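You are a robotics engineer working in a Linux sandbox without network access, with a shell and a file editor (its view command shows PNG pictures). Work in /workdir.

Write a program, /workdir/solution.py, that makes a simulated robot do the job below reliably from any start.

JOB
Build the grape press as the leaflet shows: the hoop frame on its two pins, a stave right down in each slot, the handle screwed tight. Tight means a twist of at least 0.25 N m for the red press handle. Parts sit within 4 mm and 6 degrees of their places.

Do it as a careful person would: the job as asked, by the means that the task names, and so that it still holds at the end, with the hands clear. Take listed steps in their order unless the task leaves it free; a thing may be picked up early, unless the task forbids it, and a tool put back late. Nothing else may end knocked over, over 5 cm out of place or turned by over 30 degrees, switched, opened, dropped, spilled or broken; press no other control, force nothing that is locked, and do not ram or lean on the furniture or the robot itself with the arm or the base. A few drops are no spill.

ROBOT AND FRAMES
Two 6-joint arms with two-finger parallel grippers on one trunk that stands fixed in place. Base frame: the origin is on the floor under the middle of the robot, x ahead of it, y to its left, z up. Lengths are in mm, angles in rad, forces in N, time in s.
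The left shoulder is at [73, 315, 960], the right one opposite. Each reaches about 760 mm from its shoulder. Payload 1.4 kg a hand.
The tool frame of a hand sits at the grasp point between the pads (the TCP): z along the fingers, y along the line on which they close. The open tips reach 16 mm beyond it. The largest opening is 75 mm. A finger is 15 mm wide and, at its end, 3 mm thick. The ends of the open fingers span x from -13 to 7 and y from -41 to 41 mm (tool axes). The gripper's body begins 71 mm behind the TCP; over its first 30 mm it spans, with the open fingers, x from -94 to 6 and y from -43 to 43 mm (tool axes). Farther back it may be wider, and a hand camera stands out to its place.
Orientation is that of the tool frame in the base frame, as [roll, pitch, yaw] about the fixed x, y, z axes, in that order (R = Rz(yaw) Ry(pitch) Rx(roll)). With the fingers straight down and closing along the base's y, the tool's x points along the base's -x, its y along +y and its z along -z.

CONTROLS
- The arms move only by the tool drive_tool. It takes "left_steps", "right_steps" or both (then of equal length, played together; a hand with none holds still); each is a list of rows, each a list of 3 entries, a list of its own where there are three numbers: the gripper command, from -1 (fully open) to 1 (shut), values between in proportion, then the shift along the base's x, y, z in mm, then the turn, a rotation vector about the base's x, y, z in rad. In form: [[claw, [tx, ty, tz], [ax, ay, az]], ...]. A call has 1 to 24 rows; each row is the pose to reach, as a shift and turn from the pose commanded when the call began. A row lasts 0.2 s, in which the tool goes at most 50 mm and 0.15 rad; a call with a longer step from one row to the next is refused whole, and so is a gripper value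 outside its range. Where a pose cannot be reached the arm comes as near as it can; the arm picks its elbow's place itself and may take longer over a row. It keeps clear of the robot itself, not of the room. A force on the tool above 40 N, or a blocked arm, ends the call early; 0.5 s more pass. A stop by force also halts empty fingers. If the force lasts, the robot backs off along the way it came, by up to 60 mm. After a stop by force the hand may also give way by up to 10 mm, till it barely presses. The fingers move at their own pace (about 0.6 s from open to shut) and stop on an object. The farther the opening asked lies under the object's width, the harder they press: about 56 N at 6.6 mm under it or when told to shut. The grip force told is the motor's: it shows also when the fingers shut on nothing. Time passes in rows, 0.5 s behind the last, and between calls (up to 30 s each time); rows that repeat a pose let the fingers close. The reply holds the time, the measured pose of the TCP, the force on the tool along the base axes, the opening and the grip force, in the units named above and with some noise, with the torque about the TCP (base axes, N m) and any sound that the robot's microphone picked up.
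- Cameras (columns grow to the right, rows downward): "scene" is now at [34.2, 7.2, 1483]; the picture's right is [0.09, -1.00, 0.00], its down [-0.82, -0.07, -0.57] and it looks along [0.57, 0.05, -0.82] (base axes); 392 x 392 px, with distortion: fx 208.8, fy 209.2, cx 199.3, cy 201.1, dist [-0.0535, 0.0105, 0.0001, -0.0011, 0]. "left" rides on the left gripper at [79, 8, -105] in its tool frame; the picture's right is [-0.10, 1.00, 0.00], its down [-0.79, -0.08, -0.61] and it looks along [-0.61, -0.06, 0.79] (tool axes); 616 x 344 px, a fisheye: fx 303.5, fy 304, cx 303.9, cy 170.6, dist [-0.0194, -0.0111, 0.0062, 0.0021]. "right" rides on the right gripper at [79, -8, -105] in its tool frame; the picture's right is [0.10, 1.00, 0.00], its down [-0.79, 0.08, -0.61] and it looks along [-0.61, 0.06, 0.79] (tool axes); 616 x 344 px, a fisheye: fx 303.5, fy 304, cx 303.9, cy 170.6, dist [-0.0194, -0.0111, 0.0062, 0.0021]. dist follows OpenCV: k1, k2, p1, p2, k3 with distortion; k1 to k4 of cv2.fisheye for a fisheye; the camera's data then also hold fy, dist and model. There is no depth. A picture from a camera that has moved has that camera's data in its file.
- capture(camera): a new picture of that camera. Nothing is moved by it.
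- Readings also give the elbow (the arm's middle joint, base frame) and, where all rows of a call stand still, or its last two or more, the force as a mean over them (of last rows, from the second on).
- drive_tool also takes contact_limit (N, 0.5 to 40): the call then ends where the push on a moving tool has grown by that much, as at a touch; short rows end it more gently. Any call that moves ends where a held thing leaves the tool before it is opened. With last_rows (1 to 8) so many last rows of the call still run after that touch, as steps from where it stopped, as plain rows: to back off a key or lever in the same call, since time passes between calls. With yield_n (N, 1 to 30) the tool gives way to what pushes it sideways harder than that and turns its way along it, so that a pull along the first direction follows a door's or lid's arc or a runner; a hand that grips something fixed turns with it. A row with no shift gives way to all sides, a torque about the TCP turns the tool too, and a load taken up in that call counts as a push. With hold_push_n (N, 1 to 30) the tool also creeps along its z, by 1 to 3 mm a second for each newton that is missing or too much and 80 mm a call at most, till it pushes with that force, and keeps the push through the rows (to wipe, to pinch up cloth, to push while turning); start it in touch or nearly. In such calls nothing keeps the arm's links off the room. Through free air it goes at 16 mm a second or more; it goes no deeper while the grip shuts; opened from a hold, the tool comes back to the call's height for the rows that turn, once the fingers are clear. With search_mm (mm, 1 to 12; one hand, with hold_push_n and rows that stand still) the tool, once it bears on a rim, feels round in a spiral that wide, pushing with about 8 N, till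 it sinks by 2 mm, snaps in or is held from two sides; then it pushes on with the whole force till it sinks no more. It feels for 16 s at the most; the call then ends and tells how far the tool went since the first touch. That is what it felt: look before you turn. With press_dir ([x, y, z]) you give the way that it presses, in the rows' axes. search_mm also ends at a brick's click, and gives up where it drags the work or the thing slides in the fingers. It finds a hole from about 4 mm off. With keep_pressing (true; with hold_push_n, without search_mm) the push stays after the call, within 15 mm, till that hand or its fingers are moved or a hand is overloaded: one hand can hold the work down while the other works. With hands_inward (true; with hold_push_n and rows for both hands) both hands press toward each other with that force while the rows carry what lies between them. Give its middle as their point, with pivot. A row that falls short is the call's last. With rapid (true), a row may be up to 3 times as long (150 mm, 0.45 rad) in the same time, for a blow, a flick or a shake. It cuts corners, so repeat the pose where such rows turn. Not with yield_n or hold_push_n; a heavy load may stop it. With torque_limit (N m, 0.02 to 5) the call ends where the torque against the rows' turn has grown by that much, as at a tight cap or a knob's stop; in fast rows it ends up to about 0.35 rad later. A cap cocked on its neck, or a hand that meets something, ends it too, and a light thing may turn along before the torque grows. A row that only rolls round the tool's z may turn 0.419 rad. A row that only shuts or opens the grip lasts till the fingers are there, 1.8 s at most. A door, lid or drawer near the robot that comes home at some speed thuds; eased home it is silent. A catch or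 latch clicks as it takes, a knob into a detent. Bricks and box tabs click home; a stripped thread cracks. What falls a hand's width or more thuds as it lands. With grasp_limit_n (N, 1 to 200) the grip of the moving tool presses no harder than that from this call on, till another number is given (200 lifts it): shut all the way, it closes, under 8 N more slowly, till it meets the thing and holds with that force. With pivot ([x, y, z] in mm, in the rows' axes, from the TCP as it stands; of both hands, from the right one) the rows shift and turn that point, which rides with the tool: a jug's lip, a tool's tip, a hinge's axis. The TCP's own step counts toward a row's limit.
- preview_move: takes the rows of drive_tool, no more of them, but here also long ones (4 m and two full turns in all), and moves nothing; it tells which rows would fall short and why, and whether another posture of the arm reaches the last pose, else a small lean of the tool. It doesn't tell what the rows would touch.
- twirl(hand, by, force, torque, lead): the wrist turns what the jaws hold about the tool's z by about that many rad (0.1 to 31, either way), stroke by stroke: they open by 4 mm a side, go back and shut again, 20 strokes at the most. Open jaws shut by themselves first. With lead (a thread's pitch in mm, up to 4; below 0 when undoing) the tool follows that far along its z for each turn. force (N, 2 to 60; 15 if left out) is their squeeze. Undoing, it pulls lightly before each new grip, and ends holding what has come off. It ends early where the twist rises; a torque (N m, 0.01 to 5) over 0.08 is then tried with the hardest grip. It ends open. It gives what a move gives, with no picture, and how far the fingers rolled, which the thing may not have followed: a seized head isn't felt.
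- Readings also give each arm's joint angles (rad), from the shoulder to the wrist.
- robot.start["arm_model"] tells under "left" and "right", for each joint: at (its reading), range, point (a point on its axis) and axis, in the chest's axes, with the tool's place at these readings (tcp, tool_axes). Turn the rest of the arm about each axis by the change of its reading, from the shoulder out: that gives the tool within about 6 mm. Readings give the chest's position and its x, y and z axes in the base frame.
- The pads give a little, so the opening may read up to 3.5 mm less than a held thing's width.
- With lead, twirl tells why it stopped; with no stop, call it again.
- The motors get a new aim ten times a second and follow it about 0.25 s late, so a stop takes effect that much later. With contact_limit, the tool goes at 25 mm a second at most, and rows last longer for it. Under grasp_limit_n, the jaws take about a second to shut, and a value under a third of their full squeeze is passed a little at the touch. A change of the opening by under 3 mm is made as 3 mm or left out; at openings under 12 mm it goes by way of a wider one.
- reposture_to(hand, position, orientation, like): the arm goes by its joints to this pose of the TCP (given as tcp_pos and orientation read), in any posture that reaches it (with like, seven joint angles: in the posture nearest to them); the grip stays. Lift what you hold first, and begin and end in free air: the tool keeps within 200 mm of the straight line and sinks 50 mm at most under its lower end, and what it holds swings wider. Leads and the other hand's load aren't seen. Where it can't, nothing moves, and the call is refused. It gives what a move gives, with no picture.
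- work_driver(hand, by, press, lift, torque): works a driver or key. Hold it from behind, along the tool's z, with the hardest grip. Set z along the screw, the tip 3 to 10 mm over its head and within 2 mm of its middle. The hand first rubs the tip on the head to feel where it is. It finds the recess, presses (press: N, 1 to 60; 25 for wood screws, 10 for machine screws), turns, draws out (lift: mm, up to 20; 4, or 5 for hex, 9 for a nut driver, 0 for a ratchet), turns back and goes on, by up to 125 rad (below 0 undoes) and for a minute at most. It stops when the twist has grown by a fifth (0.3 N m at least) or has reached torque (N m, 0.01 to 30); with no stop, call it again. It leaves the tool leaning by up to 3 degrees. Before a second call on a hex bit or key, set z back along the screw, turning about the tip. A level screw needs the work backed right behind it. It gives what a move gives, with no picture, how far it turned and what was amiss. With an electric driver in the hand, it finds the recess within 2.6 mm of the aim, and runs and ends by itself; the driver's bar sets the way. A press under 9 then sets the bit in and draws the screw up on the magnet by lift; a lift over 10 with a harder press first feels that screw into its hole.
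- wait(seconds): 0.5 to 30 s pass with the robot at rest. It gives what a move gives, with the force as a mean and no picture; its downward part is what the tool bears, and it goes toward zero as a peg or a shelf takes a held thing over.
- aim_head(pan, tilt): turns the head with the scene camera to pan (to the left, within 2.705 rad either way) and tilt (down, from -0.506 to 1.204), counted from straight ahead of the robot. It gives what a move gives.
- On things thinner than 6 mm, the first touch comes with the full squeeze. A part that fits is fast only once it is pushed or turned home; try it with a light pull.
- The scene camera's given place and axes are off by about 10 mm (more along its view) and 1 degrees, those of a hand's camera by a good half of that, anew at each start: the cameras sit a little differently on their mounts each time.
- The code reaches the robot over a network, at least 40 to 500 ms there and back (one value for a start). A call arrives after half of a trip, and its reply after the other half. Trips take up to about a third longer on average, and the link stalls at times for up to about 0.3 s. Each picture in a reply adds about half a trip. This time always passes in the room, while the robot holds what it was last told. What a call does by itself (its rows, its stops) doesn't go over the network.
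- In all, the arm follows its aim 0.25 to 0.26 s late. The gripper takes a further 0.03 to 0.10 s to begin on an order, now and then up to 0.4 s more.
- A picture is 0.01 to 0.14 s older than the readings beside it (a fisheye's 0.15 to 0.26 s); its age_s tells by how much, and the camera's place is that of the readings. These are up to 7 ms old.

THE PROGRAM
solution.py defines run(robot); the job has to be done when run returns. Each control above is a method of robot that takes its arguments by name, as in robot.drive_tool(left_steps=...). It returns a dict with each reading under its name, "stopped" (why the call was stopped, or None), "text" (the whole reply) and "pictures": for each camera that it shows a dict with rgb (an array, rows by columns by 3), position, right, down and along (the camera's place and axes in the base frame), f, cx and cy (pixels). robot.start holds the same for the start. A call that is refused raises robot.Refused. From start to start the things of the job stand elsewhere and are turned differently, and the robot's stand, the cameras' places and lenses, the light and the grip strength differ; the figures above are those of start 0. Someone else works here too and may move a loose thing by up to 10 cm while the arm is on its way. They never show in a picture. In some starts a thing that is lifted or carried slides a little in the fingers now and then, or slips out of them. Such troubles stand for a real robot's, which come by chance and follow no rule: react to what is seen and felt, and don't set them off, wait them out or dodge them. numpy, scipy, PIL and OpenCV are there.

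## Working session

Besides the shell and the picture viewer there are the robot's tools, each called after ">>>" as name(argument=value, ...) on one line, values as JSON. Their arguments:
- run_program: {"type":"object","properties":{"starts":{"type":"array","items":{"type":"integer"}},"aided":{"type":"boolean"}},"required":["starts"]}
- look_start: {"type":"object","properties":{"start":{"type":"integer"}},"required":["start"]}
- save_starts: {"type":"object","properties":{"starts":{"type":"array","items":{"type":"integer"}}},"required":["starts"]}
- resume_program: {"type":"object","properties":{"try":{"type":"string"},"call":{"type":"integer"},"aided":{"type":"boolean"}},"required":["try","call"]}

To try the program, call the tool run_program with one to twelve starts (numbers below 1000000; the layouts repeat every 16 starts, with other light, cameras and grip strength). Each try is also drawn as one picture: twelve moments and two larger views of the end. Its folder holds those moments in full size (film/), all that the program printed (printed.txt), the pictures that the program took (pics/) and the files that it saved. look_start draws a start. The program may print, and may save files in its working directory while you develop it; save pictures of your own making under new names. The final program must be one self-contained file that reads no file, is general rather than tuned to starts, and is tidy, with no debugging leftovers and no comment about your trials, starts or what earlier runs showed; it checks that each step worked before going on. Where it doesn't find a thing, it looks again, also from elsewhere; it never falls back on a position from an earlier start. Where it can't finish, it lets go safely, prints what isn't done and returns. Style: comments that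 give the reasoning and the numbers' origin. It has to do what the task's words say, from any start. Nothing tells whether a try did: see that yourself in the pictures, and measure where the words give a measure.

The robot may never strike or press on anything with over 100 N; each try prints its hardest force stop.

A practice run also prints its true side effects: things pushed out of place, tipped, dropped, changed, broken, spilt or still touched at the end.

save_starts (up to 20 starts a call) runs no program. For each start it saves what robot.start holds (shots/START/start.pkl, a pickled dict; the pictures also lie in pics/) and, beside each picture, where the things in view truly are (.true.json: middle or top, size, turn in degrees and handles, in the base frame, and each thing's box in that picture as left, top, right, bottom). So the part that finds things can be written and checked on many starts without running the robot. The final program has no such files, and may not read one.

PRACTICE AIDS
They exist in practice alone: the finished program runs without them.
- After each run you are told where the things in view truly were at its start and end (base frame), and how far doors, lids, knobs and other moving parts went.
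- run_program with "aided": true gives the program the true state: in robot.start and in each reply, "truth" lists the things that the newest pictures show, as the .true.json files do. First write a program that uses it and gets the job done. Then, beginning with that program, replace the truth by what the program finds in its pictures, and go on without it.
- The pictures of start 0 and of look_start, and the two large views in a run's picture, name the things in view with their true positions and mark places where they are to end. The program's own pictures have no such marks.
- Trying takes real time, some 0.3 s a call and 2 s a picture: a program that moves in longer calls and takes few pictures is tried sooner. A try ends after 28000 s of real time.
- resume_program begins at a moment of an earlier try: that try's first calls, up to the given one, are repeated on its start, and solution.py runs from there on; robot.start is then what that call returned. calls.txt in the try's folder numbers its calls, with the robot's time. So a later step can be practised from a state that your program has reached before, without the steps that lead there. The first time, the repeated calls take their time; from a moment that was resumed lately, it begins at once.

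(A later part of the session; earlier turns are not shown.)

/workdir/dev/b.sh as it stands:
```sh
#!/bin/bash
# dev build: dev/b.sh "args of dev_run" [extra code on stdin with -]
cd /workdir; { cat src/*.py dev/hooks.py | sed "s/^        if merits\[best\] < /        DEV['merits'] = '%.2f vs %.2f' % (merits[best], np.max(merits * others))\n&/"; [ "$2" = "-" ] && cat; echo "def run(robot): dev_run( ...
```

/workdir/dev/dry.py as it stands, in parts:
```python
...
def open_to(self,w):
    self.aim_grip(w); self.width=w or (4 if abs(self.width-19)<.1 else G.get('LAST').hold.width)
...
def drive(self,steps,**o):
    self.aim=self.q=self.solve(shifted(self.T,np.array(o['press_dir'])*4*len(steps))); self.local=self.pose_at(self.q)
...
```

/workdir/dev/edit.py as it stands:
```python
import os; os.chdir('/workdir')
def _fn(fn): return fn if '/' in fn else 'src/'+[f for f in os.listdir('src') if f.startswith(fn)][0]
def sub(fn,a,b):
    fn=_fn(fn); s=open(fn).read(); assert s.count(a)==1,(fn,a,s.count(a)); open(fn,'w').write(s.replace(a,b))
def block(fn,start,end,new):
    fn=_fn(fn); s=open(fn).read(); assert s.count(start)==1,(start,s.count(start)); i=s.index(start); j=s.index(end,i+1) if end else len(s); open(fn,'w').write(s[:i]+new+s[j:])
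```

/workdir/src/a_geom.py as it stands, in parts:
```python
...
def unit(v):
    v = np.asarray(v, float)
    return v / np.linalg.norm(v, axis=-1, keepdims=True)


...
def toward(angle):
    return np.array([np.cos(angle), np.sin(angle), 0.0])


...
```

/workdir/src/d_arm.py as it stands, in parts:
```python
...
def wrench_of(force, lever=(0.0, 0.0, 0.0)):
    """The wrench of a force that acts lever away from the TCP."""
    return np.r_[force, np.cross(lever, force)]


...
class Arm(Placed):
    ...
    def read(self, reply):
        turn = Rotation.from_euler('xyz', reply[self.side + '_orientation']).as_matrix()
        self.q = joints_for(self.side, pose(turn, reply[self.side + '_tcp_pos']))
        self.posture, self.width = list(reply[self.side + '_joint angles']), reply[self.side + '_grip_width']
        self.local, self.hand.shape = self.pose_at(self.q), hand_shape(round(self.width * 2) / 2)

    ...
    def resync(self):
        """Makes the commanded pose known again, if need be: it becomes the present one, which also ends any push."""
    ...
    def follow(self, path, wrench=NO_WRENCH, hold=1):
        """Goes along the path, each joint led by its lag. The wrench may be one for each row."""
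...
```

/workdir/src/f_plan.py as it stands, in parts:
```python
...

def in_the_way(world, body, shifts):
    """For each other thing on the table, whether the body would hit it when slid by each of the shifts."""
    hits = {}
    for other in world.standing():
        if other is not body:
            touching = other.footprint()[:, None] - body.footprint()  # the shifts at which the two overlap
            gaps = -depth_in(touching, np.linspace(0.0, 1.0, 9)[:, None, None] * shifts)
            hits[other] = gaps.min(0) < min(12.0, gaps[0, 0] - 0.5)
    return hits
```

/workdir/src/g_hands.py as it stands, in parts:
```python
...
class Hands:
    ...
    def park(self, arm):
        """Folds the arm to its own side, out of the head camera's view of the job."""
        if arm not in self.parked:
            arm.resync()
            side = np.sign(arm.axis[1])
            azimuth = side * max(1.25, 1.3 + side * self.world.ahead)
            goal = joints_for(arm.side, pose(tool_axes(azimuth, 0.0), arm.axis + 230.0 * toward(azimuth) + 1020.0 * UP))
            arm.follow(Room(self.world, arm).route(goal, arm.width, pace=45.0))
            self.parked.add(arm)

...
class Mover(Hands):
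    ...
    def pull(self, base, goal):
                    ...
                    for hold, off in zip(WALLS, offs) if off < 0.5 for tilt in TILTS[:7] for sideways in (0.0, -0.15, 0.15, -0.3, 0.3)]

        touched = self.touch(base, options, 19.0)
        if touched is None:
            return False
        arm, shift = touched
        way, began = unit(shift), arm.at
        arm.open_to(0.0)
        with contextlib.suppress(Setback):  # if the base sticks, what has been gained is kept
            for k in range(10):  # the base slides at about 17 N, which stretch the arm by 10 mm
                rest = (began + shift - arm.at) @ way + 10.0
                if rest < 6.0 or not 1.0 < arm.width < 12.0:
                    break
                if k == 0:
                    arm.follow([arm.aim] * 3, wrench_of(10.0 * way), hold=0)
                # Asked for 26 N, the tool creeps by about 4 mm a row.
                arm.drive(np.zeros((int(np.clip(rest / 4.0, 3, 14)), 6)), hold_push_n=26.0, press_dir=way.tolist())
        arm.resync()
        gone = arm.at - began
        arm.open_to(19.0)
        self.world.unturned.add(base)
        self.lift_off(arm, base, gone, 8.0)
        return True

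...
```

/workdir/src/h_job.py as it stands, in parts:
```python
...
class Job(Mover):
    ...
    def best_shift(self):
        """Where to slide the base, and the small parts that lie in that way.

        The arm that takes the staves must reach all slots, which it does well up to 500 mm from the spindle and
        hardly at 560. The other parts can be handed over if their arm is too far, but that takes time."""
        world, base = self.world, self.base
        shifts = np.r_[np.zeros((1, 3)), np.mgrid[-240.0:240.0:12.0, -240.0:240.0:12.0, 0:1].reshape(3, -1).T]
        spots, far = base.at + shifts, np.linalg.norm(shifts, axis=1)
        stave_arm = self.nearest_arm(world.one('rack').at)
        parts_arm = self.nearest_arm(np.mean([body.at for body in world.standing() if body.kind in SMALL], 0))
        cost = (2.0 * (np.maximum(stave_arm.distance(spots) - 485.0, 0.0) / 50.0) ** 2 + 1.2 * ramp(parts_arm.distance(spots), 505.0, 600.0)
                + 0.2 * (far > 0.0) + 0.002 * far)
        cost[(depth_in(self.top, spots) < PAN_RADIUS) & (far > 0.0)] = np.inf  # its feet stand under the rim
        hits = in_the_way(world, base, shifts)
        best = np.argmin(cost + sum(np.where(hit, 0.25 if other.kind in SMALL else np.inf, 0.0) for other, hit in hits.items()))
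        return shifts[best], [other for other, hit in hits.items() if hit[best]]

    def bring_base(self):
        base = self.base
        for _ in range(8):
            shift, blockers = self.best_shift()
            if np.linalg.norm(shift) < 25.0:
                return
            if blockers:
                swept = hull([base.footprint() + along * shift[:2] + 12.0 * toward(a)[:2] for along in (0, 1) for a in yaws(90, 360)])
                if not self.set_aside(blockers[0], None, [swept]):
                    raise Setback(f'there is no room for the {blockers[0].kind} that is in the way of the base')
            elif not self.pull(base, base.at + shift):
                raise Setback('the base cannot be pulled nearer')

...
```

```bash
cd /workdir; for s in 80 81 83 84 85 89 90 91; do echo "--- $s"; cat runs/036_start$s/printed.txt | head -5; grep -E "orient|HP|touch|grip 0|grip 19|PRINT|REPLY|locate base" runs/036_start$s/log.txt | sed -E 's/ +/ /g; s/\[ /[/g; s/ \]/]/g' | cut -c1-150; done
```

```text
--- 80
 9.7 c5 locate base True [0. 0.] -> [668.8 60.6] yaw -88
 30.1 c8 orient base True -88 -> -88 0.70 vs 0.00 0.9s
 83.5 c28 grip 0.0 -> 33.1 at [427.1 52.5 763.5]
 107.8 c42 touch ('left', array([532.4, 73.6, 793.7]), 'tilt 13', array([-156., 12., 0.]))
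 125.7 c51 grip 0.0 -> 5.4 at [530.5 75.3 791.6]
 130.5 c53 HP 14 [498.1 73.4 793.7] tilt 20 w 5.3 [15.9, -0.5, -0.5]
 133.9 c54 HP 14 [451.1 73.9 795.5] tilt 21 w 5.0 [15.6, -1.1, 1.4]
 137.6 c55 REPLY drive_tool stopped in row 14 (left hand): the held thing left the tool; [([342.2, 71.4, 783.9], [0.8, -0.5, -1.0])] {} []
 139.7 c57 grip 19.0 -> 19.0 at [354.8 77.9 785.6]
 141.5 c59 locate base False [485.8 63.8] -> [485.8 63.8] yaw -88
 147.4 c61 locate base True [485.8 63.8] -> [561.2 61.4] yaw -89
 147.4 c61 orient base True -89 -> -89 0.62 vs 0.00 0.7s
 147.4 c61 touch ('left', array([433.6, 74.9, 793.]), 'tilt 0', array([-60., 12., 0.]))
 160.6 c67 grip 0.0 -> 3.8 at [432.4 75.6 793.5]
 165.6 c69 HP 14 [410.7 76.9 792.7] tilt 9 w 4.1 [17.7, -4.3, -0.2]
 168.6 c70 HP 12 [372.7 81.1 792.1] tilt 10 w 4.0 [17.0, -2.9, 3.5]
 169.8 c71 HP 3 [362.7 82.7 791.6] tilt 10 w 4.1 [17.4, -3.5, 3.3]
 172.0 c73 grip 19.0 -> 19.0 at [369.2 81. 793.8]
 173.8 c75 orient base True -92 -> -92 0.52 vs 0.02 0.6s
--- 81
 9.8 c5 locate base False [0. 0.] -> [0. 0.] yaw 0
 27.0 c7 locate base True [0. 0.] -> [634. 91.7] yaw -88
 63.0 c19 touch ('left', array([531.1, 128.8, 792.7]), 'tilt 9', array([-120., 36., 0.]))
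 81.9 c24 orient base True -87 -> -87 0.56 vs 0.07 0.6s
 88.1 c27 grip 0.0 -> 7.8 at [533. 129.3 793.1]
 93.2 c29 HP 14 [491.9 131.6 791.9] tilt 13 w 8.6 [15.1, -4.5, 0.6]
 96.6 c30 HP 14 [441.9 143.1 794.] tilt 14 w 8.0 [15.2, -5.7, -0.9]
 99.5 c31 HP 11 [406.3 149.7 797.9] tilt 16 w 7.6 [15.1, -4.1, 1.5]
 100.7 c32 HP 3 [397. 151.5 798.4] tilt 16 w 7.3 [15.3, -6.0, 1.3]
 102.9 c34 grip 19.0 -> 19.3 at [402.8 152.4 801.9]
 104.7 c36 orient base True -89 -> -89 0.82 vs 0.03 0.7s
--- 83
 10.6 c5 locate base True [0. 0.] -> [621.9 58.] yaw -92
 31.9 c8 orient base True -91 -> -91 0.75 vs 0.00 0.8s
 59.9 c17 touch ('left', array([516.1, 112.1, 792.9]), 'tilt 0', array([-96., 60., 0.]))
 82.8 c26 grip 0.0 -> 5.0 at [515.6 112.7 790.5]
 88.3 c28 HP 14 [482.9 132.1 789.7] tilt 5 w 6.1 [13.2, -10.2, 1.0]
 92.0 c29 HP 14 [440.2 159.6 789.4] tilt 5 w 6.1 [12.8, -10.6, -0.5]
 94.7 c30 HP 9 [415.4 177.4 790.3] tilt 6 w 6.1 [14.4, -11.8, -1.3]
 96.2 c31 HP 3 [406.4 184. 790.4] tilt 6 w 6.1 [13.7, -12.5, 1.9]
 98.9 c33 grip 19.0 -> 19.1 at [409.7 180.8 791.5]
 101.0 c35 orient base True -91 -> -91 0.26 vs 0.00 0.4s
--- 84
 11.1 c5 locate base True [0. 0.] -> [484.7 101.4] yaw 16
 31.9 c8 orient base False 16 -> 16 0.13 vs 0.04 0.7s
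 37.6 c10 orient base True 16 -> -86 0.71 vs 0.03 1.0s
 88.3 c26 touch ('left', array([366.7, 82.3, 792.5]), 'tilt 0', array([-108., -12., 0.]))
 108.7 c33 grip 0.0 -> 4.0 at [367.3 81.1 793.9]
 113.8 c35 HP 14 [343.6 75.3 792.4] tilt 7 w 4.0 [16.6, 3.4, 3.6]
 117.3 c36 HP 14 [303.7 66.7 792.5] tilt 8 w 4.0 [19.0, 2.8, 3.3]
 120.3 c37 HP 13 [272.5 60.3 791.9] tilt 8 w 4.0 [17.9, 6.1, 7.0]
 121.2 c38 HP 5 [272.5 60.3 791.9] tilt 8 w 4.0 [18.3, 5.0, 5.8]
 122.2 c39 HP 5 [272.5 60.3 791.9] tilt 8 w 4.0 [18.6, 5.3, 5.5]
 123.2 c40 HP 5 [272.5 60.3 791.9] tilt 8 w 4.0 [18.1, 4.7, 5.9]
 124.1 c41 HP 5 [272.5 60.3 791.9] tilt 8 w 4.0 [18.0, 4.9, 6.0]
 125.0 c42 HP 5 [272.4 60.3 791.9] tilt 8 w 4.0 [17.3, 5.1, 6.4]
 126.0 c43 HP 5 [272.4 60.3 791.9] tilt 8 w 4.0 [17.5, 4.0, 6.1]
 126.9 c44 HP 5 [272.4 60.3 791.9] tilt 8 w 4.0 [18.1, 4.0, 6.4]
 129.3 c46 grip 19.0 -> 18.9 at [280.5 56.3 794.1]
 131.3 c48 orient base True -85 -> -85 0.36 vs 0.01 0.6s
--- 85
 12.3 c6 locate base True [0. 0.] -> [589.2 5.8] yaw -180
 32.5 c9 orient base True 175 -> -178 0.77 vs 0.01 0.9s
 71.0 c24 grip 0.0 -> 36.6 at [418.3 -73.2 765.5]
 92.0 c39 touch ('right', array([473.2, -5. , 794.]), 'tilt 10', array([-132., 0., 0.]))
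 110.2 c47 grip 0.0 -> 4.7 at [473.5 -4.8 793.7]
 115.3 c49 HP 14 [445. -5.7 793.1] tilt 12 w 5.6 [18.0, -1.3, 2.8]
 118.8 c50 HP 14 [400.5 -4.2 792.9] tilt 12 w 5.9 [18.0, -3.6, 4.7]
 122.2 c51 HP 14 [353.7 -2.3 793.6] tilt 12 w 5.9 [18.8, -3.7, 4.6]
 124.1 c52 HP 6 [334.1 -1.1 793.3] tilt 12 w 5.6 [18.4, -3.4, 5.8]
 126.3 c54 grip 19.0 -> 18.9 at [338.8 -0.9 795.1]
 128.1 c56 orient base True 179 -> 179 0.25 vs 0.00 0.5s
--- 89
 13.3 c6 locate base True [0. 0.] -> [427.5 -429.7] yaw -135
 36.7 c9 orient base True -135 -> -135 0.52 vs 0.03 1.0s
--- 90
 12.0 c6 locate base True [0. 0.] -> [547.3 17.5] yaw -94
 31.5 c9 orient base True -95 -> -95 0.65 vs 0.06 0.8s
 51.6 c15 touch ('left', array([420.3, 6.3, 793.8]), 'tilt 10', array([-96., 0., 0.]))
 72.9 c23 grip 0.0 -> 4.0 at [418.7 4.7 792.9]
 77.7 c25 HP 14 [394.7 0.5 794.4] tilt 17 w 4.0 [16.4, 0.6, 2.6]
 81.0 c26 HP 14 [348.4 -4.1 795.] tilt 18 w 4.0 [15.9, 1.1, 3.0]
 83.2 c27 HP 8 [323.2 -6. 795.1] tilt 18 w 4.0 [16.7, 1.9, 3.8]
 84.4 c28 HP 3 [314.3 -6.9 795.2] tilt 18 w 4.0 [18.0, 1.2, 3.4]
 86.5 c30 grip 19.0 -> 19.0 at [319.1 -7. 795.6]
 88.3 c32 orient base True -93 -> -93 0.47 vs 0.02 0.6s
--- 91
 12.1 c6 locate base False [0. 0.] -> [0. 0.] yaw 0
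 30.9 c9 locate base False [0. 0.] -> [0. 0.] yaw 0
 38.9 c11 locate base True [0. 0.] -> [578.5 -110.2] yaw -99
 60.9 c17 touch ('right', array([455.1, -67.4, 793.9]), 'tilt 10', array([-96., 36., 0.]))
 66.6 c19 orient base True -98 -> -98 0.27 vs 0.00 0.6s
 74.5 c23 grip 0.0 -> 3.9 at [454.4 -66.6 793.3]
 79.6 c25 HP 14 [426.7 -51. 795.5] tilt 16 w 3.9 [14.8, -7.0, 3.7]
 83.1 c26 HP 14 [384.7 -30.5 796.4] tilt 17 w 3.9 [15.7, -7.7, 4.3]
 85.4 c27 HP 8 [361.5 -19.2 796.8] tilt 17 w 3.9 [15.9, -8.4, 4.5]
 86.7 c28 HP 3 [353.2 -15.3 796.8] tilt 18 w 3.9 [15.9, -7.8, 5.2]
 89.1 c30 grip 19.0 -> 18.9 at [356.9 -16.2 797.2]
 91.0 c32 orient base True -104 -> -104 0.52 vs 0.03 0.6s
```

```bash
cd /workdir; python - <<'E'
exec(open('/workdir/dev/edit.py').read())
sub('f',"""def in_the_way(world, body, shifts):
    \"\"\"For each other thing on the table, whether the body would hit it when slid by each of the shifts.\"\"\"""","""def in_the_way(world, body, shifts, margin=12.0):
    \"\"\"For each other thing on the table, whether the body would come within the margin of it when slid by each of the shifts.\"\"\"""")
sub('f',"min(12.0, gaps[0, 0] - 0.5)","min(margin, gaps[0, 0] - 0.5)")
sub('h',"hits = in_the_way(world, base, shifts)","hits = in_the_way(world, base, shifts, 20.0)")
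sub('h',"along * shift[:2] + 12.0 * toward(a)[:2]","along * shift[:2] + 16.0 * toward(a)[:2]")
block('g',"        with contextlib.suppress(Setback):  # if the base sticks","        arm.resync()\n        gone","""        with contextlib.suppress(Setback):  # if the base sticks, what has been gained is kept
            rest = np.inf
            if 1.0 < arm.width < 12.0:
                arm.follow([arm.aim] * 3, wrench_of(10.0 * way), hold=0)
            while 1.0 < arm.width < 12.0:
                # The base slides at about 17 N, which stretch the arm by 6 mm. Asked for 26 N, the tool creeps 4 mm a row.
                before, rest = rest, (began + shift - arm.at) @ way + 6.0
                if not 6.0 < rest < before - 2.0:
                    break
                arm.drive(np.zeros((int(np.clip(rest / 4.0, 3, 14)), 6)), hold_push_n=26.0, press_dir=way.tolist())
""")
E
sed -n '/def pull/,/def fetch/p' src/g_hands.py; (python dev/dry.py 0 1 2 3 4 5 6 7 > /tmp/dryA.txt 2>&1 &) ; python dev/dry.py 8 9 10 11 12 13 14 15 > /tmp/dryB.txt 2>&1; sleep 15; cat /tmp/dryA.txt /tmp/dryB.txt | sed -E 's/\|.*(crank[LR][0-9]+|!!)$/| \1/' | cut -c1-220
```

```text
    def pull(self, base, goal):
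        """Pinches a wall on that side of the base, and slides the base to the goal. Returns whether there was a way."""
        def options():
            shift = (goal - base.at) * [1, 1, 0]
            # Held off its line of travel, the base would swing round.
            offs = [abs(wrap(np.arctan2(hold.y, hold.x) + base.yaw - bearing(shift))) for hold in WALLS]
            return [(1.5 * off + 0.3 * tilt + 2.0 * abs(sideways), base.T @ tool_on(hold, tilt, sideways), shift)
                    for hold, off in zip(WALLS, offs) if off < 0.5 for tilt in TILTS[:7] for sideways in (0.0, -0.15, 0.15, -0.3, 0.3)]

        touched = self.touch(base, options, 19.0)
        if touched is None:
            return False
        arm, shift = touched
        way, began = unit(shift), arm.at
        arm.open_to(0.0)
        with contextlib.suppress(Setback):  # if the base sticks, what has been gained is kept
            rest = np.inf
            if 1.0 < arm.width < 12.0:
                arm.follow([arm.aim] * 3, wrench_of(10.0 * way), hold=0)
            while 1.0 < arm.width < 12.0:
                # The base slides at about 17 N, which stretch the arm by 6 mm. Asked for 26 N, the tool creeps 4 mm a row.
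                before, rest = rest, (began + shift - arm.at) @ way + 6.0
                if not 6.0 < rest < before - 2.0:
                    break
                arm.drive(np.zeros((int(np.clip(rest / 4.0, 3, 14)), 6)), hold_push_n=26.0, press_dir=way.tolist())
        arm.resync()
        gone = arm.at - began
        arm.open_to(19.0)
        self.world.unturned.add(base)
        self.lift_off(arm, base, gone, 8.0)
        return True

    def fetch(self, parts, place):
0 10s blL10/0.60>T(0.90) [base L t13 roll26 lw0.51 [-156.    0.]] L489 R559 | crankL40
1 18s [base L t9 roll89 lw0.49 [-120.   36.]] L518 R647 | crankL40
2 8s blL10/0.93>T(0.91) [base L t0 roll-34 lw0.53 [-72. -12.]] L454 R502 | crankL40
3 11s [base L t10 roll30 lw0.65 [-96.   0.]] L493 R550 | crankL40
4 7s [base L t0 roll35 lw0.71 [-96. -12.]] L396 R521 | crankL40
5 9s blR10/0.51>T(0.92) coR10/0.80>T(0.90) [base L t18 roll-40 lw0.55 [-120.  -12.]] L504 R475 | crankR40
6 9s [base R t10 roll26 lw0.69 [-36.  12.]] L485 R504 | crankL40
7 7s L434 R507 | crankL40
8 8s [base L t10 roll27 lw0.66 [-96.  24.]] L494 R568 | crankL40
9 7s L802 R376 | crankR40
10 9s [base L t0 roll30 lw0.46 [-84.  24.]] L482 R503 | crankL40
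11 17s [base R t10 roll-35 lw0.66 [-96.  36.]] L571 R495 | crankR40
12 12s blR10/0.90>T(0.94) [base R t0 roll-38 lw0.66 [-84.  12.]] L480 R430 | crankR40
13 7s [base L t0 roll29 lw0.53 [-96. -12.]] L459 R516 | crankL40
14 7s L466 R510 | crankL40
15 9s [base L t0 roll23 lw0.64 [-96. -12.]] L431 R535 | crankL40
```

```bash
cd /workdir; python - <<'E'
exec(open('/workdir/dev/edit.py').read())
block('g',"        with contextlib.suppress(Setback):  # if the base sticks","        arm.resync()\n        gone","""        with contextlib.suppress(Setback):  # if the base sticks, what has been gained is kept
            while 1.0 < arm.width < 12.0:
                # The base slides at about 17 N, which stretch the arm by 6 mm. Asked for 26 N, the tool creeps 4 mm a row.
                before, rest = rest, (began + shift - arm.at) @ way + 6.0
                if not 6.0 < rest < before - 2.0:
                    break
                if before == np.inf:
                    arm.follow([arm.aim] * 3, wrench_of(10.0 * way), hold=0)
                arm.drive(np.zeros((int(np.clip(rest / 4.0, 3, 14)), 6)), hold_push_n=26.0, press_dir=way.tolist())
""")
sub('g',"way, began = unit(shift), arm.at\n        arm.open_to(0.0)","way, began, rest = unit(shift), arm.at, np.inf\n        arm.open_to(0.0)")
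E
dev/b.sh ""; rm -rf /tmp/src_037; cp -r src /tmp/src_037
```

```text
(no output)
```

>>> run_program(starts=[96,97,98,99,100,101,102,104,105,106,107,108])

```text
start 96: the program ran to its end; ended at 1510 s after 726 calls; force stops 0; side effects: none; picture: runs/037_start96/film.png
truly, at the start (base frame, mm): grape press base middle [635.0, 61.0, 830.0], turned -88.0 degrees; steel strainer middle [707.0, -171.0, 751.0], turned -100.0 degrees; round pressing board middle [751.0, -352.0, 755.0], turned 110.0 degrees; pressing block middle [510.0, -376.0, 749.0], turned 18.0 degrees; pressing block middle [412.0, 48.0, 749.0], turned -118.0 degrees; pressing block middle [496.0, -135.0, 749.0], turned 86.0 degrees; brass thrust collar middle [557.0, -173.0, 751.0], turned 102.0 degrees; slotted hoop frame middle [629.0, 327.0, 782.0], turned -104.0 degrees; oak stave middle [435.0, 449.0, 802.0], turned -93.0 degrees; oak stave middle [432.0, 407.0, 802.0], turned -93.0 degrees; oak stave middle [430.0, 365.0, 802.0], turned -93.0 degrees; oak stave middle [428.0, 323.0, 802.0], turned -93.0 degrees; oak stave middle [425.0, 281.0, 802.0], turned -93.0 degrees; oak stave middle [423.0, 239.0, 802.0], turned -93.0 degrees; oak stave middle [487.0, 446.0, 802.0], turned -93.0 degrees; oak stave middle [484.0, 404.0, 802.0], turned -93.0 degrees
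truly, at the end (base frame, mm): grape press base middle [489.0, 49.0, 830.0], turned -87.0 degrees; round pressing board middle [501.0, 51.0, 811.0], turned 170.0 degrees; pressing block middle [500.0, 49.0, 853.0], turned 4.0 degrees; pressing block middle [501.0, 49.0, 871.0], turned -88.0 degrees; pressing block middle [500.0, 51.0, 835.0], turned 93.0 degrees; brass thrust collar middle [500.0, 49.0, 891.0], turned 112.0 degrees; slotted hoop frame middle [500.0, 50.0, 816.0], turned -87.0 degrees; oak stave middle [504.0, -17.0, 832.0], turned -178.0 degrees; oak stave middle [561.0, 19.0, 832.0], turned -117.0 degrees; oak stave middle [558.0, 87.0, 832.0], turned 123.0 degrees; oak stave middle [497.0, 118.0, 832.0], turned -177.0 degrees; oak stave middle [440.0, 81.0, 832.0], turned -117.0 degrees; oak stave middle [443.0, 14.0, 832.0], turned -57.0 degrees; oak stave middle [537.0, -7.0, 832.0], turned -147.0 degrees; oak stave middle [568.0, 53.0, 832.0], turned -88.0 degrees; oak stave middle [532.0, 110.0, 832.0], turned 153.0 degrees
base: the left arm stopped: stopped in row 5 (left hand): the held thing left the tool; the commanded pose is now the measured one
collar: the fingers missed the collar
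The press is built.

start 97: the program ran to its end; ended at 937 s after 437 calls; force stops 0; side effects: none; picture: runs/037_start97/film.png
truly, at the start (base frame, mm): grape press base middle [658.0, 88.0, 830.0], turned -86.0 degrees; steel strainer middle [754.0, -110.0, 751.0], turned -83.0 degrees; round pressing board middle [732.0, -276.0, 755.0], turned -52.0 degrees; pressing block middle [621.0, -101.0, 749.0], turned -72.0 degrees; pressing block middle [521.0, -101.0, 749.0], turned -100.0 degrees; pressing block middle [456.0, -93.0, 749.0], turned 81.0 degrees; brass thrust collar middle [569.0, -322.0, 751.0], turned -170.0 degrees; slotted hoop frame middle [694.0, 389.0, 782.0], turned -69.0 degrees; oak stave middle [468.0, 490.0, 802.0], turned -86.0 degrees; oak stave middle [471.0, 448.0, 802.0], turned -86.0 degrees; oak stave middle [474.0, 406.0, 802.0], turned -86.0 degrees; oak stave middle [477.0, 364.0, 802.0], turned -86.0 degrees; oak stave middle [480.0, 322.0, 802.0], turned -86.0 degrees; oak stave middle [483.0, 280.0, 802.0], turned -86.0 degrees; oak stave middle [519.0, 493.0, 802.0], turned -86.0 degrees; oak stave middle [523.0, 452.0, 802.0], turned -86.0 degrees
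truly, at the end (base frame, mm): grape press base middle [530.0, 132.0, 830.0], turned -89.0 degrees; steel strainer middle [542.0, 133.0, 785.0], turned -69.0 degrees; round pressing board middle [541.0, 131.0, 811.0], turned 22.0 degrees; pressing block middle [565.0, -118.0, 749.0], turned -84.0 degrees; pressing block middle [521.0, -92.0, 749.0], turned -103.0 degrees; pressing block middle [540.0, 132.0, 835.0], turned 93.0 degrees; brass thrust collar middle [569.0, -322.0, 751.0], turned -170.0 degrees; slotted hoop frame middle [694.0, 389.0, 782.0], turned -69.0 degrees; oak stave middle [467.0, 495.0, 802.0], turned -88.0 degrees; oak stave middle [468.0, 453.0, 802.0], turned -88.0 degrees; oak stave middle [470.0, 411.0, 802.0], turned -88.0 degrees; oak stave middle [472.0, 369.0, 802.0], turned -88.0 degrees; oak stave middle [474.0, 327.0, 802.0], turned -88.0 degrees; oak stave middle [472.0, 285.0, 803.0], turned -88.0 degrees; oak stave middle [519.0, 498.0, 802.0], turned -88.0 degrees; oak stave middle [520.0, 456.0, 802.0], turned -88.0 degrees
board: the fingers missed the board
block 1: the left arm stopped: stopped in row 7 (left hand): the held thing left the tool; the commanded pose is now the measured one
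block 2: the fingers came down on the block
block 2: the fingers came down on the block
block 2: the fingers came down on the block
block 2: the fingers came down on the block
block 2: the fingers came down on the block
block 2: the fingers came down on the block
p, arguments): job.withdraw(); raise RuntimeError('gave up ' + name)
                                                               ^^^^^^^^^^^^^^^^^^^^^^^^^^^^^^^^^^^^^
RuntimeError: gave up block 2

start 98: the program ran to its end; ended at 1366 s after 734 calls; force stops 0; side effects: none; picture: runs/037_start98/film.png
truly, at the start (base frame, mm): grape press base middle [494.0, 52.0, 830.0], turned -96.0 degrees; steel strainer middle [563.0, -190.0, 751.0], turned -117.0 degrees; round pressing board middle [544.0, -385.0, 755.0], turned 178.0 degrees; pressing block middle [306.0, 70.0, 749.0], turned -83.0 degrees; pressing block middle [443.0, -150.0, 749.0], turned -101.0 degrees; pressing block middle [308.0, -155.0, 749.0], turned -89.0 degrees; brass thrust collar middle [406.0, -384.0, 751.0], turned -57.0 degrees; slotted hoop frame middle [544.0, 310.0, 782.0], turned -98.0 degrees; oak stave middle [340.0, 461.0, 802.0], turned -92.0 degrees; oak stave middle [338.0, 419.0, 802.0], turned -92.0 degrees; oak stave middle [337.0, 377.0, 802.0], turned -92.0 degrees; oak stave middle [335.0, 335.0, 802.0], turned -92.0 degrees; oak stave middle [334.0, 293.0, 802.0], turned -92.0 degrees; oak stave middle [332.0, 251.0, 802.0], turned -92.0 degrees; oak stave middle [392.0, 459.0, 802.0], turned -92.0 degrees; oak stave middle [390.0, 417.0, 802.0], turned -92.0 degrees
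truly, at the end (base frame, mm): grape press base middle [414.0, 40.0, 830.0], turned -95.0 degrees; round pressing board middle [425.0, 40.0, 811.0], turned -124.0 degrees; pressing block middle [425.0, 40.0, 871.0], turned -92.0 degrees; pressing block middle [425.0, 40.0, 835.0], turned -97.0 degrees; pressing block middle [425.0, 40.0, 853.0], turned -3.0 degrees; brass thrust collar middle [424.0, 40.0, 891.0], turned -2.0 degrees; slotted hoop frame middle [425.0, 40.0, 816.0], turned -95.0 degrees; oak stave middle [420.0, -29.0, 832.0], turned 175.0 degrees; oak stave middle [481.0, 1.0, 832.0], turned -124.0 degrees; oak stave middle [486.0, 69.0, 832.0], turned 116.0 degrees; oak stave middle [431.0, 107.0, 832.0], turned 176.0 degrees; oak stave middle [369.0, 78.0, 832.0], turned -125.0 degrees; oak stave middle [364.0, 10.0, 832.0], turned -65.0 degrees; oak stave middle [454.0, -22.0, 832.0], turned -155.0 degrees; oak stave middle [493.0, 34.0, 832.0], turned -95.0 degrees; oak stave middle [463.0, 95.0, 832.0], turned 145.0 degrees
frame: the left arm stopped: stopped in row 7 (left hand): the held thing left the tool; the commanded pose is now the measured one
stave 9: the left arm stopped: stopped in row 5 (left hand): the held thing left the tool; the commanded pose is now the measured one
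The press is built.

start 99: the program ran to its end; ended at 1402 s after 809 calls; force stops 0; side effects: none; picture: runs/037_start99/film.png
truly, at the start (base frame, mm): grape press base middle [573.0, 50.0, 830.0], turned -92.0 degrees; steel strainer middle [632.0, -168.0, 751.0], turned -90.0 degrees; round pressing board middle [674.0, -317.0, 755.0], turned -89.0 degrees; pressing block middle [736.0, -188.0, 749.0], turned -96.0 degrees; pressing block middle [544.0, -409.0, 749.0], turned -111.0 degrees; pressing block middle [455.0, -247.0, 749.0], turned -3.0 degrees; brass thrust collar middle [522.0, -111.0, 751.0], turned -147.0 degrees; slotted hoop frame middle [664.0, 348.0, 782.0], turned -75.0 degrees; oak stave middle [413.0, 473.0, 802.0], turned -85.0 degrees; oak stave middle [417.0, 431.0, 802.0], turned -85.0 degrees; oak stave middle [420.0, 390.0, 802.0], turned -85.0 degrees; oak stave middle [424.0, 348.0, 802.0], turned -85.0 degrees; oak stave middle [427.0, 306.0, 802.0], turned -85.0 degrees; oak stave middle [431.0, 264.0, 802.0], turned -85.0 degrees; oak stave middle [465.0, 478.0, 802.0], turned -85.0 degrees; oak stave middle [469.0, 436.0, 802.0], turned -85.0 degrees
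truly, at the end (base frame, mm): grape press base middle [485.0, 62.0, 830.0], turned -95.0 degrees; round pressing board middle [496.0, 61.0, 811.0], turned -49.0 degrees; pressing block middle [498.0, 62.0, 871.0], turned -94.0 degrees; pressing block middle [496.0, 62.0, 853.0], turned 176.0 degrees; pressing block middle [496.0, 62.0, 835.0], turned 85.0 degrees; brass thrust collar middle [495.0, 61.0, 891.0], turned -126.0 degrees; slotted hoop frame middle [496.0, 62.0, 816.0], turned -94.0 degrees; oak stave middle [491.0, -6.0, 832.0], turned 176.0 degrees; oak stave middle [553.0, 23.0, 832.0], turned -124.0 degrees; oak stave middle [558.0, 91.0, 832.0], turned -64.0 degrees; oak stave middle [501.0, 129.0, 832.0], turned 176.0 degrees; oak stave middle [440.0, 100.0, 832.0], turned -124.0 degrees; oak stave middle [435.0, 33.0, 832.0], turned -64.0 degrees; oak stave middle [526.0, 1.0, 832.0], turned -154.0 degrees; oak stave middle [564.0, 57.0, 832.0], turned -94.0 degrees; oak stave middle [534.0, 118.0, 832.0], turned 145.0 degrees
strainer: the right arm stopped: stopped in row 6 (right hand): the held thing left the tool; the commanded pose is now the measured one
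The press is built.

start 100: the program ran to its end; ended at 1310 s after 582 calls; force stops 0; side effects: none; picture: runs/037_start100/film.png
truly, at the start (base frame, mm): grape press base middle [486.0, 107.0, 830.0], turned -86.0 degrees; steel strainer middle [620.0, -127.0, 751.0], turned -91.0 degrees; round pressing board middle [624.0, -309.0, 755.0], turned -78.0 degrees; pressing block middle [452.0, -318.0, 749.0], turned -40.0 degrees; pressing block middle [426.0, -90.0, 749.0], turned -104.0 degrees; pressing block middle [343.0, -77.0, 749.0], turned -91.0 degrees; brass thrust collar middle [427.0, -196.0, 751.0], turned 65.0 degrees; slotted hoop frame middle [503.0, 393.0, 782.0], turned -92.0 degrees; oak stave middle [321.0, 510.0, 802.0], turned -90.0 degrees; oak stave middle [321.0, 468.0, 802.0], turned -90.0 degrees; oak stave middle [321.0, 426.0, 802.0], turned -90.0 degrees; oak stave middle [321.0, 384.0, 802.0], turned -90.0 degrees; oak stave middle [321.0, 342.0, 802.0], turned -90.0 degrees; oak stave middle [321.0, 300.0, 802.0], turned -90.0 degrees; oak stave middle [373.0, 510.0, 802.0], turned -90.0 degrees; oak stave middle [373.0, 468.0, 802.0], turned -90.0 degrees
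truly, at the end (base frame, mm): grape press base middle [403.0, 88.0, 830.0], turned -85.0 degrees; steel strainer middle [413.0, 89.0, 785.0], turned -65.0 degrees; round pressing board middle [414.0, 88.0, 811.0], turned -29.0 degrees; pressing block middle [414.0, 88.0, 871.0], turned 96.0 degrees; pressing block middle [414.0, 89.0, 835.0], turned -84.0 degrees; pressing block middle [414.0, 90.0, 853.0], turned 5.0 degrees; brass thrust collar middle [414.0, 88.0, 891.0], turned 97.0 degrees; slotted hoop frame middle [414.0, 89.0, 816.0], turned -85.0 degrees; oak stave middle [421.0, 22.0, 832.0], turned -175.0 degrees; oak stave middle [476.0, 61.0, 832.0], turned -115.0 degrees; oak stave middle [469.0, 129.0, 832.0], turned 125.0 degrees; oak stave middle [408.0, 157.0, 832.0], turned -174.0 degrees; oak stave middle [353.0, 118.0, 832.0], turned -115.0 degrees; oak stave middle [359.0, 50.0, 832.0], turned -55.0 degrees; oak stave middle [453.0, 34.0, 832.0], turned -145.0 degrees; oak stave middle [482.0, 96.0, 832.0], turned -85.0 degrees
The press is built.

start 101: the program ran to its end; ended at 1252 s after 665 calls; force stops 0; side effects: none; picture: runs/037_start101/film.png
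truly, at the start (base frame, mm): grape press base middle [570.0, 1.0, 830.0], turned -180.0 degrees; steel strainer middle [619.0, -247.0, 751.0], turned 168.0 degrees; round pressing board middle [706.0, -440.0, 755.0], turned 52.0 degrees; pressing block middle [517.0, -194.0, 749.0], turned -92.0 degrees; pressing block middle [452.0, -208.0, 749.0], turned -85.0 degrees; pressing block middle [367.0, -199.0, 749.0], turned -76.0 degrees; brass thrust collar middle [408.0, -81.0, 751.0], turned 113.0 degrees; slotted hoop frame middle [604.0, 275.0, 782.0], turned -79.0 degrees; oak stave middle [417.0, 380.0, 802.0], turned -91.0 degrees; oak stave middle [417.0, 338.0, 802.0], turned -91.0 degrees; oak stave middle [417.0, 296.0, 802.0], turned -91.0 degrees; oak stave middle [416.0, 254.0, 802.0], turned -91.0 degrees; oak stave middle [416.0, 212.0, 802.0], turned -91.0 degrees; oak stave middle [415.0, 170.0, 802.0], turned -91.0 degrees; oak stave middle [469.0, 380.0, 802.0], turned -91.0 degrees; oak stave middle [469.0, 338.0, 802.0], turned -91.0 degrees
truly, at the end (base frame, mm): grape press base middle [452.0, 2.0, 830.0], turned 177.0 degrees; steel strainer middle [450.0, -10.0, 785.0], turned -157.0 degrees; round pressing board middle [450.0, -9.0, 811.0], turned 98.0 degrees; pressing block middle [451.0, -8.0, 871.0], turned 179.0 degrees; pressing block middle [450.0, -8.0, 835.0], turned 177.0 degrees; pressing block middle [451.0, -8.0, 853.0], turned -93.0 degrees; brass thrust collar middle [450.0, -10.0, 891.0], turned 118.0 degrees; slotted hoop frame middle [451.0, -9.0, 816.0], turned -4.0 degrees; oak stave middle [383.0, -5.0, 832.0], turned -93.0 degrees; oak stave middle [414.0, -66.0, 832.0], turned 147.0 degrees; oak stave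 middle [481.0, -70.0, 832.0], turned -153.0 degrees; oak stave middle [519.0, -13.0, 832.0], turned -94.0 degrees; oak stave middle [488.0, 48.0, 832.0], turned -33.0 degrees; oak stave middle [421.0, 52.0, 832.0], turned -153.0 degrees; oak stave middle [391.0, -39.0, 832.0], turned 116.0 degrees; oak stave middle [447.0, -77.0, 832.0], turned 176.0 degrees
The press is built.

start 102: the program ran to its end; ended at 1272 s after 630 calls; force stops 0; side effects: none; picture: runs/037_start102/film.png
truly, at the start (base frame, mm): grape press base middle [479.0, 3.0, 830.0], turned -87.0 degrees; steel strainer middle [622.0, -216.0, 751.0], turned -93.0 degrees; round pressing board middle [600.0, -350.0, 755.0], turned -90.0 degrees; pressing block middle [745.0, -374.0, 749.0], turned 125.0 degrees; pressing block middle [382.0, -182.0, 749.0], turned -94.0 degrees; pressing block middle [448.0, -310.0, 749.0], turned -82.0 degrees; brass thrust collar middle [515.0, -209.0, 751.0], turned 67.0 degrees; slotted hoop frame middle [566.0, 287.0, 782.0], turned -96.0 degrees; oak stave middle [371.0, 402.0, 802.0], turned -90.0 degrees; oak stave middle [371.0, 360.0, 802.0], turned -90.0 degrees; oak stave middle [371.0, 318.0, 802.0], turned -90.0 degrees; oak stave middle [371.0, 276.0, 802.0], turned -90.0 degrees; oak stave middle [371.0, 234.0, 802.0], turned -90.0 degrees; oak stave middle [371.0, 192.0, 802.0], turned -90.0 degrees; oak stave middle [423.0, 402.0, 802.0], turned -90.0 degrees; oak stave middle [423.0, 360.0, 802.0], turned -90.0 degrees
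truly, at the end (base frame, mm): grape press base middle [435.0, 12.0, 830.0], turned -90.0 degrees; steel strainer middle [445.0, 12.0, 785.0], turned -70.0 degrees; round pressing board middle [445.0, 12.0, 811.0], turned -35.0 degrees; pressing block middle [446.0, 11.0, 871.0], turned -91.0 degrees; pressing block middle [446.0, 13.0, 835.0], turned -90.0 degrees; pressing block middle [445.0, 13.0, 853.0], turned -1.0 degrees; brass thrust collar middle [446.0, 12.0, 891.0], turned 91.0 degrees; slotted hoop frame middle [445.0, 13.0, 816.0], turned -90.0 degrees; oak stave middle [446.0, -55.0, 832.0], turned -180.0 degrees; oak stave middle [504.0, -21.0, 832.0], turned -120.0 degrees; oak stave middle [504.0, 47.0, 832.0], turned -60.0 degrees; oak stave middle [445.0, 80.0, 832.0], turned -180.0 degrees; oak stave middle [387.0, 47.0, 832.0], turned -120.0 degrees; oak stave middle [387.0, -22.0, 832.0], turned -60.0 degrees; oak stave middle [479.0, -46.0, 832.0], turned -150.0 degrees; oak stave middle [513.0, 13.0, 832.0], turned -89.0 degrees
The press is built.

start 104: the program ran to its end; ended at 1612 s after 801 calls; force stops 0; side effects: none; picture: runs/037_start104/film.png
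truly, at the start (base frame, mm): grape press base middle [584.0, 41.0, 830.0], turned -92.0 degrees; steel strainer middle [594.0, -207.0, 751.0], turned -77.0 degrees; round pressing board middle [620.0, -389.0, 755.0], turned -74.0 degrees; pressing block middle [441.0, -275.0, 749.0], turned -46.0 degrees; pressing block middle [453.0, -162.0, 749.0], turned -115.0 degrees; pressing block middle [384.0, -103.0, 749.0], turned -92.0 degrees; brass thrust collar middle [489.0, -405.0, 751.0], turned 98.0 degrees; slotted hoop frame middle [588.0, 312.0, 782.0], turned -87.0 degrees; oak stave middle [371.0, 436.0, 802.0], turned -86.0 degrees; oak stave middle [374.0, 394.0, 802.0], turned -86.0 degrees; oak stave middle [377.0, 352.0, 802.0], turned -86.0 degrees; oak stave middle [380.0, 310.0, 802.0], turned -86.0 degrees; oak stave middle [384.0, 268.0, 802.0], turned -86.0 degrees; oak stave middle [387.0, 226.0, 802.0], turned -86.0 degrees; oak stave middle [423.0, 440.0, 802.0], turned -86.0 degrees; oak stave middle [426.0, 398.0, 802.0], turned -86.0 degrees
truly, at the end (base frame, mm): grape press base middle [449.0, 22.0, 830.0], turned -89.0 degrees; round pressing board middle [459.0, 22.0, 811.0], turned -23.0 degrees; pressing block middle [459.0, 23.0, 853.0], turned 2.0 degrees; pressing block middle [460.0, 23.0, 835.0], turned -89.0 degrees; pressing block middle [461.0, 21.0, 871.0], turned -89.0 degrees; brass thrust collar middle [459.0, 23.0, 891.0], turned 160.0 degrees; slotted hoop frame middle [460.0, 22.0, 816.0], turned -89.0 degrees; oak stave middle [558.0, -116.0, 745.0], turned -75.0 degrees; oak stave middle [498.0, -103.0, 750.0], turned 124.0 degrees; oak stave middle [518.0, 58.0, 832.0], turned -58.0 degrees; oak stave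 middle [459.0, 90.0, 832.0], turned -179.0 degrees; oak stave middle [401.0, 55.0, 832.0], turned -119.0 degrees; oak stave middle [402.0, -13.0, 832.0], turned -59.0 degrees; oak stave middle [495.0, -36.0, 832.0], turned -149.0 degrees; oak stave middle [528.0, 24.0, 832.0], turned -89.0 degrees; oak stave middle [493.0, 82.0, 832.0], turned 151.0 degrees
stave 1: the stave is not to be seen where it should be
stave 3: the stave is not to be seen where it should be
stave 3: the stave is not to be seen where it should be
The press is built.

start 105: the program ran to its end; ended at 1242 s after 653 calls; force stops 0; side effects: none; picture: runs/037_start105/film.png
truly, at the start (base frame, mm): grape press base middle [410.0, -409.0, 830.0], turned -135.0 degrees; steel strainer middle [376.0, -653.0, 751.0], turned 42.0 degrees; round pressing board middle [282.0, -785.0, 755.0], turned 148.0 degrees; pressing block middle [253.0, -551.0, 749.0], turned 120.0 degrees; pressing block middle [122.0, -516.0, 749.0], turned 8.0 degrees; pressing block middle [253.0, -324.0, 749.0], turned -141.0 degrees; brass thrust collar middle [183.0, -636.0, 751.0], turned -36.0 degrees; slotted hoop frame middle [642.0, -267.0, 782.0], turned -152.0 degrees; oak stave middle [588.0, -17.0, 802.0], turned -132.0 degrees; oak stave middle [560.0, -48.0, 802.0], turned -132.0 degrees; oak stave middle [532.0, -80.0, 802.0], turned -132.0 degrees; oak stave middle [504.0, -111.0, 802.0], turned -132.0 degrees; oak stave middle [476.0, -142.0, 802.0], turned -132.0 degrees; oak stave middle [448.0, -173.0, 802.0], turned -132.0 degrees; oak stave middle [627.0, -52.0, 802.0], turned -132.0 degrees; oak stave middle [599.0, -83.0, 802.0], turned -132.0 degrees
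truly, at the end (base frame, mm): grape press base middle [410.0, -409.0, 830.0], turned -135.0 degrees; steel strainer middle [417.0, -416.0, 785.0], turned 65.0 degrees; round pressing board middle [419.0, -417.0, 811.0], turned -167.0 degrees; pressing block middle [419.0, -417.0, 853.0], turned 136.0 degrees; pressing block middle [420.0, -417.0, 871.0], turned 46.0 degrees; pressing block middle [417.0, -416.0, 835.0], turned -133.0 degrees; brass thrust collar middle [183.0, -636.0, 751.0], turned -36.0 degrees; slotted hoop frame middle [417.0, -417.0, 816.0], turned 45.0 degrees; oak stave middle [370.0, -465.0, 832.0], turned 135.0 degrees; oak stave middle [400.0, -483.0, 832.0], turned 165.0 degrees; oak stave middle [466.0, -465.0, 832.0], turned -135.0 degrees; oak stave middle [504.0, -112.0, 802.0], turned -131.0 degrees; oak stave middle [476.0, -144.0, 802.0], turned -131.0 degrees; oak stave middle [448.0, -175.0, 802.0], turned -131.0 degrees; oak stave middle [626.0, -52.0, 802.0], turned -131.0 degrees; oak stave middle [435.0, -483.0, 832.0], turned -165.0 degrees
stave 5: the stave is not to be seen where it should be
stave 5: the stave is not to be seen where it should be
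stave 5: the stave is not to be seen where it should be
stave 5: the stave is not to be seen where it should be
stave 5: the stave is not to be seen where it should be
stave 5: the stave is not to be seen where it should be
p, arguments): job.withdraw(); raise RuntimeError('gave up ' + name)
                                                               ^^^^^^^^^^^^^^^^^^^^^^^^^^^^^^^^^^^^^
RuntimeError: gave up stave 5

start 106: the program ran to its end; ended at 1456 s after 658 calls; force stops 0; side effects: none; picture: runs/037_start106/film.png
truly, at the start (base frame, mm): grape press base middle [527.0, -7.0, 830.0], turned -96.0 degrees; steel strainer middle [620.0, -208.0, 751.0], turned -97.0 degrees; round pressing board middle [702.0, -409.0, 755.0], turned -30.0 degrees; pressing block middle [499.0, -209.0, 749.0], turned -93.0 degrees; pressing block middle [434.0, -223.0, 749.0], turned -90.0 degrees; pressing block middle [350.0, -171.0, 749.0], turned 88.0 degrees; brass thrust collar middle [543.0, -335.0, 751.0], turned -169.0 degrees; slotted hoop frame middle [606.0, 295.0, 782.0], turned -95.0 degrees; oak stave middle [408.0, 384.0, 802.0], turned -90.0 degrees; oak stave middle [408.0, 342.0, 802.0], turned -90.0 degrees; oak stave middle [407.0, 300.0, 802.0], turned -90.0 degrees; oak stave middle [407.0, 258.0, 802.0], turned -90.0 degrees; oak stave middle [407.0, 216.0, 802.0], turned -90.0 degrees; oak stave middle [407.0, 174.0, 802.0], turned -90.0 degrees; oak stave middle [460.0, 384.0, 802.0], turned -90.0 degrees; oak stave middle [460.0, 342.0, 802.0], turned -90.0 degrees
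truly, at the end (base frame, mm): grape press base middle [432.0, 6.0, 830.0], turned -96.0 degrees; steel strainer middle [441.0, 5.0, 785.0], turned -75.0 degrees; round pressing board middle [441.0, 5.0, 811.0], turned 6.0 degrees; pressing block middle [443.0, 3.0, 853.0], turned 175.0 degrees; pressing block middle [443.0, 4.0, 871.0], turned -97.0 degrees; pressing block middle [444.0, 4.0, 835.0], turned 86.0 degrees; brass thrust collar middle [443.0, 4.0, 891.0], turned -127.0 degrees; slotted hoop frame middle [442.0, 5.0, 816.0], turned -96.0 degrees; oak stave middle [435.0, -62.0, 832.0], turned 174.0 degrees; oak stave middle [497.0, -34.0, 832.0], turned -126.0 degrees; oak stave middle [505.0, 33.0, 832.0], turned -66.0 degrees; oak stave middle [482.0, 60.0, 832.0], turned -36.0 degrees; oak stave middle [388.0, 45.0, 832.0], turned -126.0 degrees; oak stave middle [381.0, -23.0, 832.0], turned -66.0 degrees; oak stave middle [470.0, -57.0, 832.0], turned -156.0 degrees; oak stave middle [510.0, -2.0, 832.0], turned -96.0 degrees
The press is built.

start 107: the program ran to its end; ended at 960 s after 448 calls; force stops 0; side effects: none; picture: runs/037_start107/film.png
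truly, at the start (base frame, mm): grape press base middle [586.0, -104.0, 830.0], turned -98.0 degrees; steel strainer middle [670.0, -305.0, 751.0], turned -90.0 degrees; round pressing board middle [757.0, -455.0, 755.0], turned 54.0 degrees; pressing block middle [554.0, -309.0, 749.0], turned -83.0 degrees; pressing block middle [498.0, -295.0, 749.0], turned -90.0 degrees; pressing block middle [420.0, -299.0, 749.0], turned 100.0 degrees; brass thrust collar middle [622.0, -464.0, 751.0], turned -73.0 degrees; slotted hoop frame middle [655.0, 157.0, 782.0], turned -95.0 degrees; oak stave middle [461.0, 312.0, 802.0], turned -93.0 degrees; oak stave middle [458.0, 270.0, 802.0], turned -93.0 degrees; oak stave middle [456.0, 228.0, 802.0], turned -93.0 degrees; oak stave middle [454.0, 186.0, 802.0], turned -93.0 degrees; oak stave middle [452.0, 144.0, 802.0], turned -93.0 degrees; oak stave middle [450.0, 102.0, 802.0], turned -93.0 degrees; oak stave middle [512.0, 309.0, 802.0], turned -93.0 degrees; oak stave middle [510.0, 267.0, 802.0], turned -93.0 degrees
truly, at the end (base frame, mm): grape press base middle [518.0, -77.0, 830.0], turned -104.0 degrees; steel strainer middle [528.0, -80.0, 785.0], turned -68.0 degrees; round pressing board middle [530.0, -81.0, 811.0], turned 63.0 degrees; pressing block middle [528.0, -78.0, 853.0], turned -15.0 degrees; pressing block middle [529.0, -80.0, 835.0], turned -102.0 degrees; pressing block middle [528.0, -80.0, 871.0], turned -102.0 degrees; brass thrust collar middle [622.0, -464.0, 751.0], turned -73.0 degrees; slotted hoop frame middle [529.0, -79.0, 816.0], turned -103.0 degrees; oak stave middle [461.0, 312.0, 802.0], turned -93.0 degrees; oak stave middle [458.0, 270.0, 802.0], turned -93.0 degrees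; oak stave middle [456.0, 228.0, 802.0], turned -93.0 degrees; oak stave middle [513.0, -146.0, 832.0], turned 167.0 degrees; oak stave middle [452.0, 144.0, 802.0], turned -93.0 degrees; oak stave middle [450.0, 102.0, 802.0], turned -93.0 degrees; oak stave middle [512.0, 309.0, 802.0], turned -93.0 degrees; oak stave middle [510.0, 267.0, 802.0], turned -93.0 degrees
stave 2: the stave does not stay put
stave 2: the stave does not stay put
stave 2: the stave does not stay put
stave 2: the stave does not stay put
stave 2: the stave does not stay put
stave 2: the stave does not stay put
p, arguments): job.withdraw(); raise RuntimeError('gave up ' + name)
                                                               ^^^^^^^^^^^^^^^^^^^^^^^^^^^^^^^^^^^^^
RuntimeError: gave up stave 2

start 108: the program ran to its end; ended at 1373 s after 651 calls; force stops 0; side effects: none; picture: runs/037_start108/film.png
truly, at the start (base frame, mm): grape press base middle [476.0, -50.0, 830.0], turned -90.0 degrees; steel strainer middle [555.0, -268.0, 751.0], turned -88.0 degrees; round pressing board middle [640.0, -463.0, 755.0], turned -24.0 degrees; pressing block middle [659.0, -28.0, 749.0], turned -63.0 degrees; pressing block middle [394.0, -265.0, 749.0], turned -115.0 degrees; pressing block middle [308.0, -72.0, 749.0], turned 93.0 degrees; brass thrust collar middle [678.0, -342.0, 751.0], turned -121.0 degrees; slotted hoop frame middle [554.0, 218.0, 782.0], turned -93.0 degrees; oak stave middle [354.0, 343.0, 802.0], turned -95.0 degrees; oak stave middle [350.0, 302.0, 802.0], turned -95.0 degrees; oak stave middle [347.0, 260.0, 802.0], turned -95.0 degrees; oak stave middle [343.0, 218.0, 802.0], turned -95.0 degrees; oak stave middle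 [340.0, 176.0, 802.0], turned -95.0 degrees; oak stave middle [336.0, 134.0, 802.0], turned -95.0 degrees; oak stave middle [405.0, 339.0, 802.0], turned -95.0 degrees; oak stave middle [402.0, 297.0, 802.0], turned -95.0 degrees
truly, at the end (base frame, mm): grape press base middle [404.0, -27.0, 830.0], turned -90.0 degrees; round pressing board middle [416.0, -26.0, 811.0], turned 29.0 degrees; pressing block middle [416.0, -26.0, 871.0], turned -90.0 degrees; pressing block middle [416.0, -26.0, 835.0], turned -90.0 degrees; pressing block middle [416.0, -26.0, 853.0], turned 0.0 degrees; brass thrust collar middle [414.0, -27.0, 891.0], turned -70.0 degrees; slotted hoop frame middle [415.0, -27.0, 816.0], turned -91.0 degrees; oak stave middle [414.0, -94.0, 832.0], turned 179.0 degrees; oak stave middle [473.0, -61.0, 832.0], turned -121.0 degrees; oak stave middle [474.0, 6.0, 832.0], turned -61.0 degrees; oak stave middle [416.0, 41.0, 832.0], turned 179.0 degrees; oak stave middle [357.0, 9.0, 832.0], turned -121.0 degrees; oak stave middle [356.0, -60.0, 832.0], turned -61.0 degrees; oak stave middle [448.0, -86.0, 832.0], turned -151.0 degrees; oak stave middle [483.0, -27.0, 832.0], turned -91.0 degrees; oak stave middle [450.0, 32.0, 832.0], turned -31.0 degrees
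The press is built.
```

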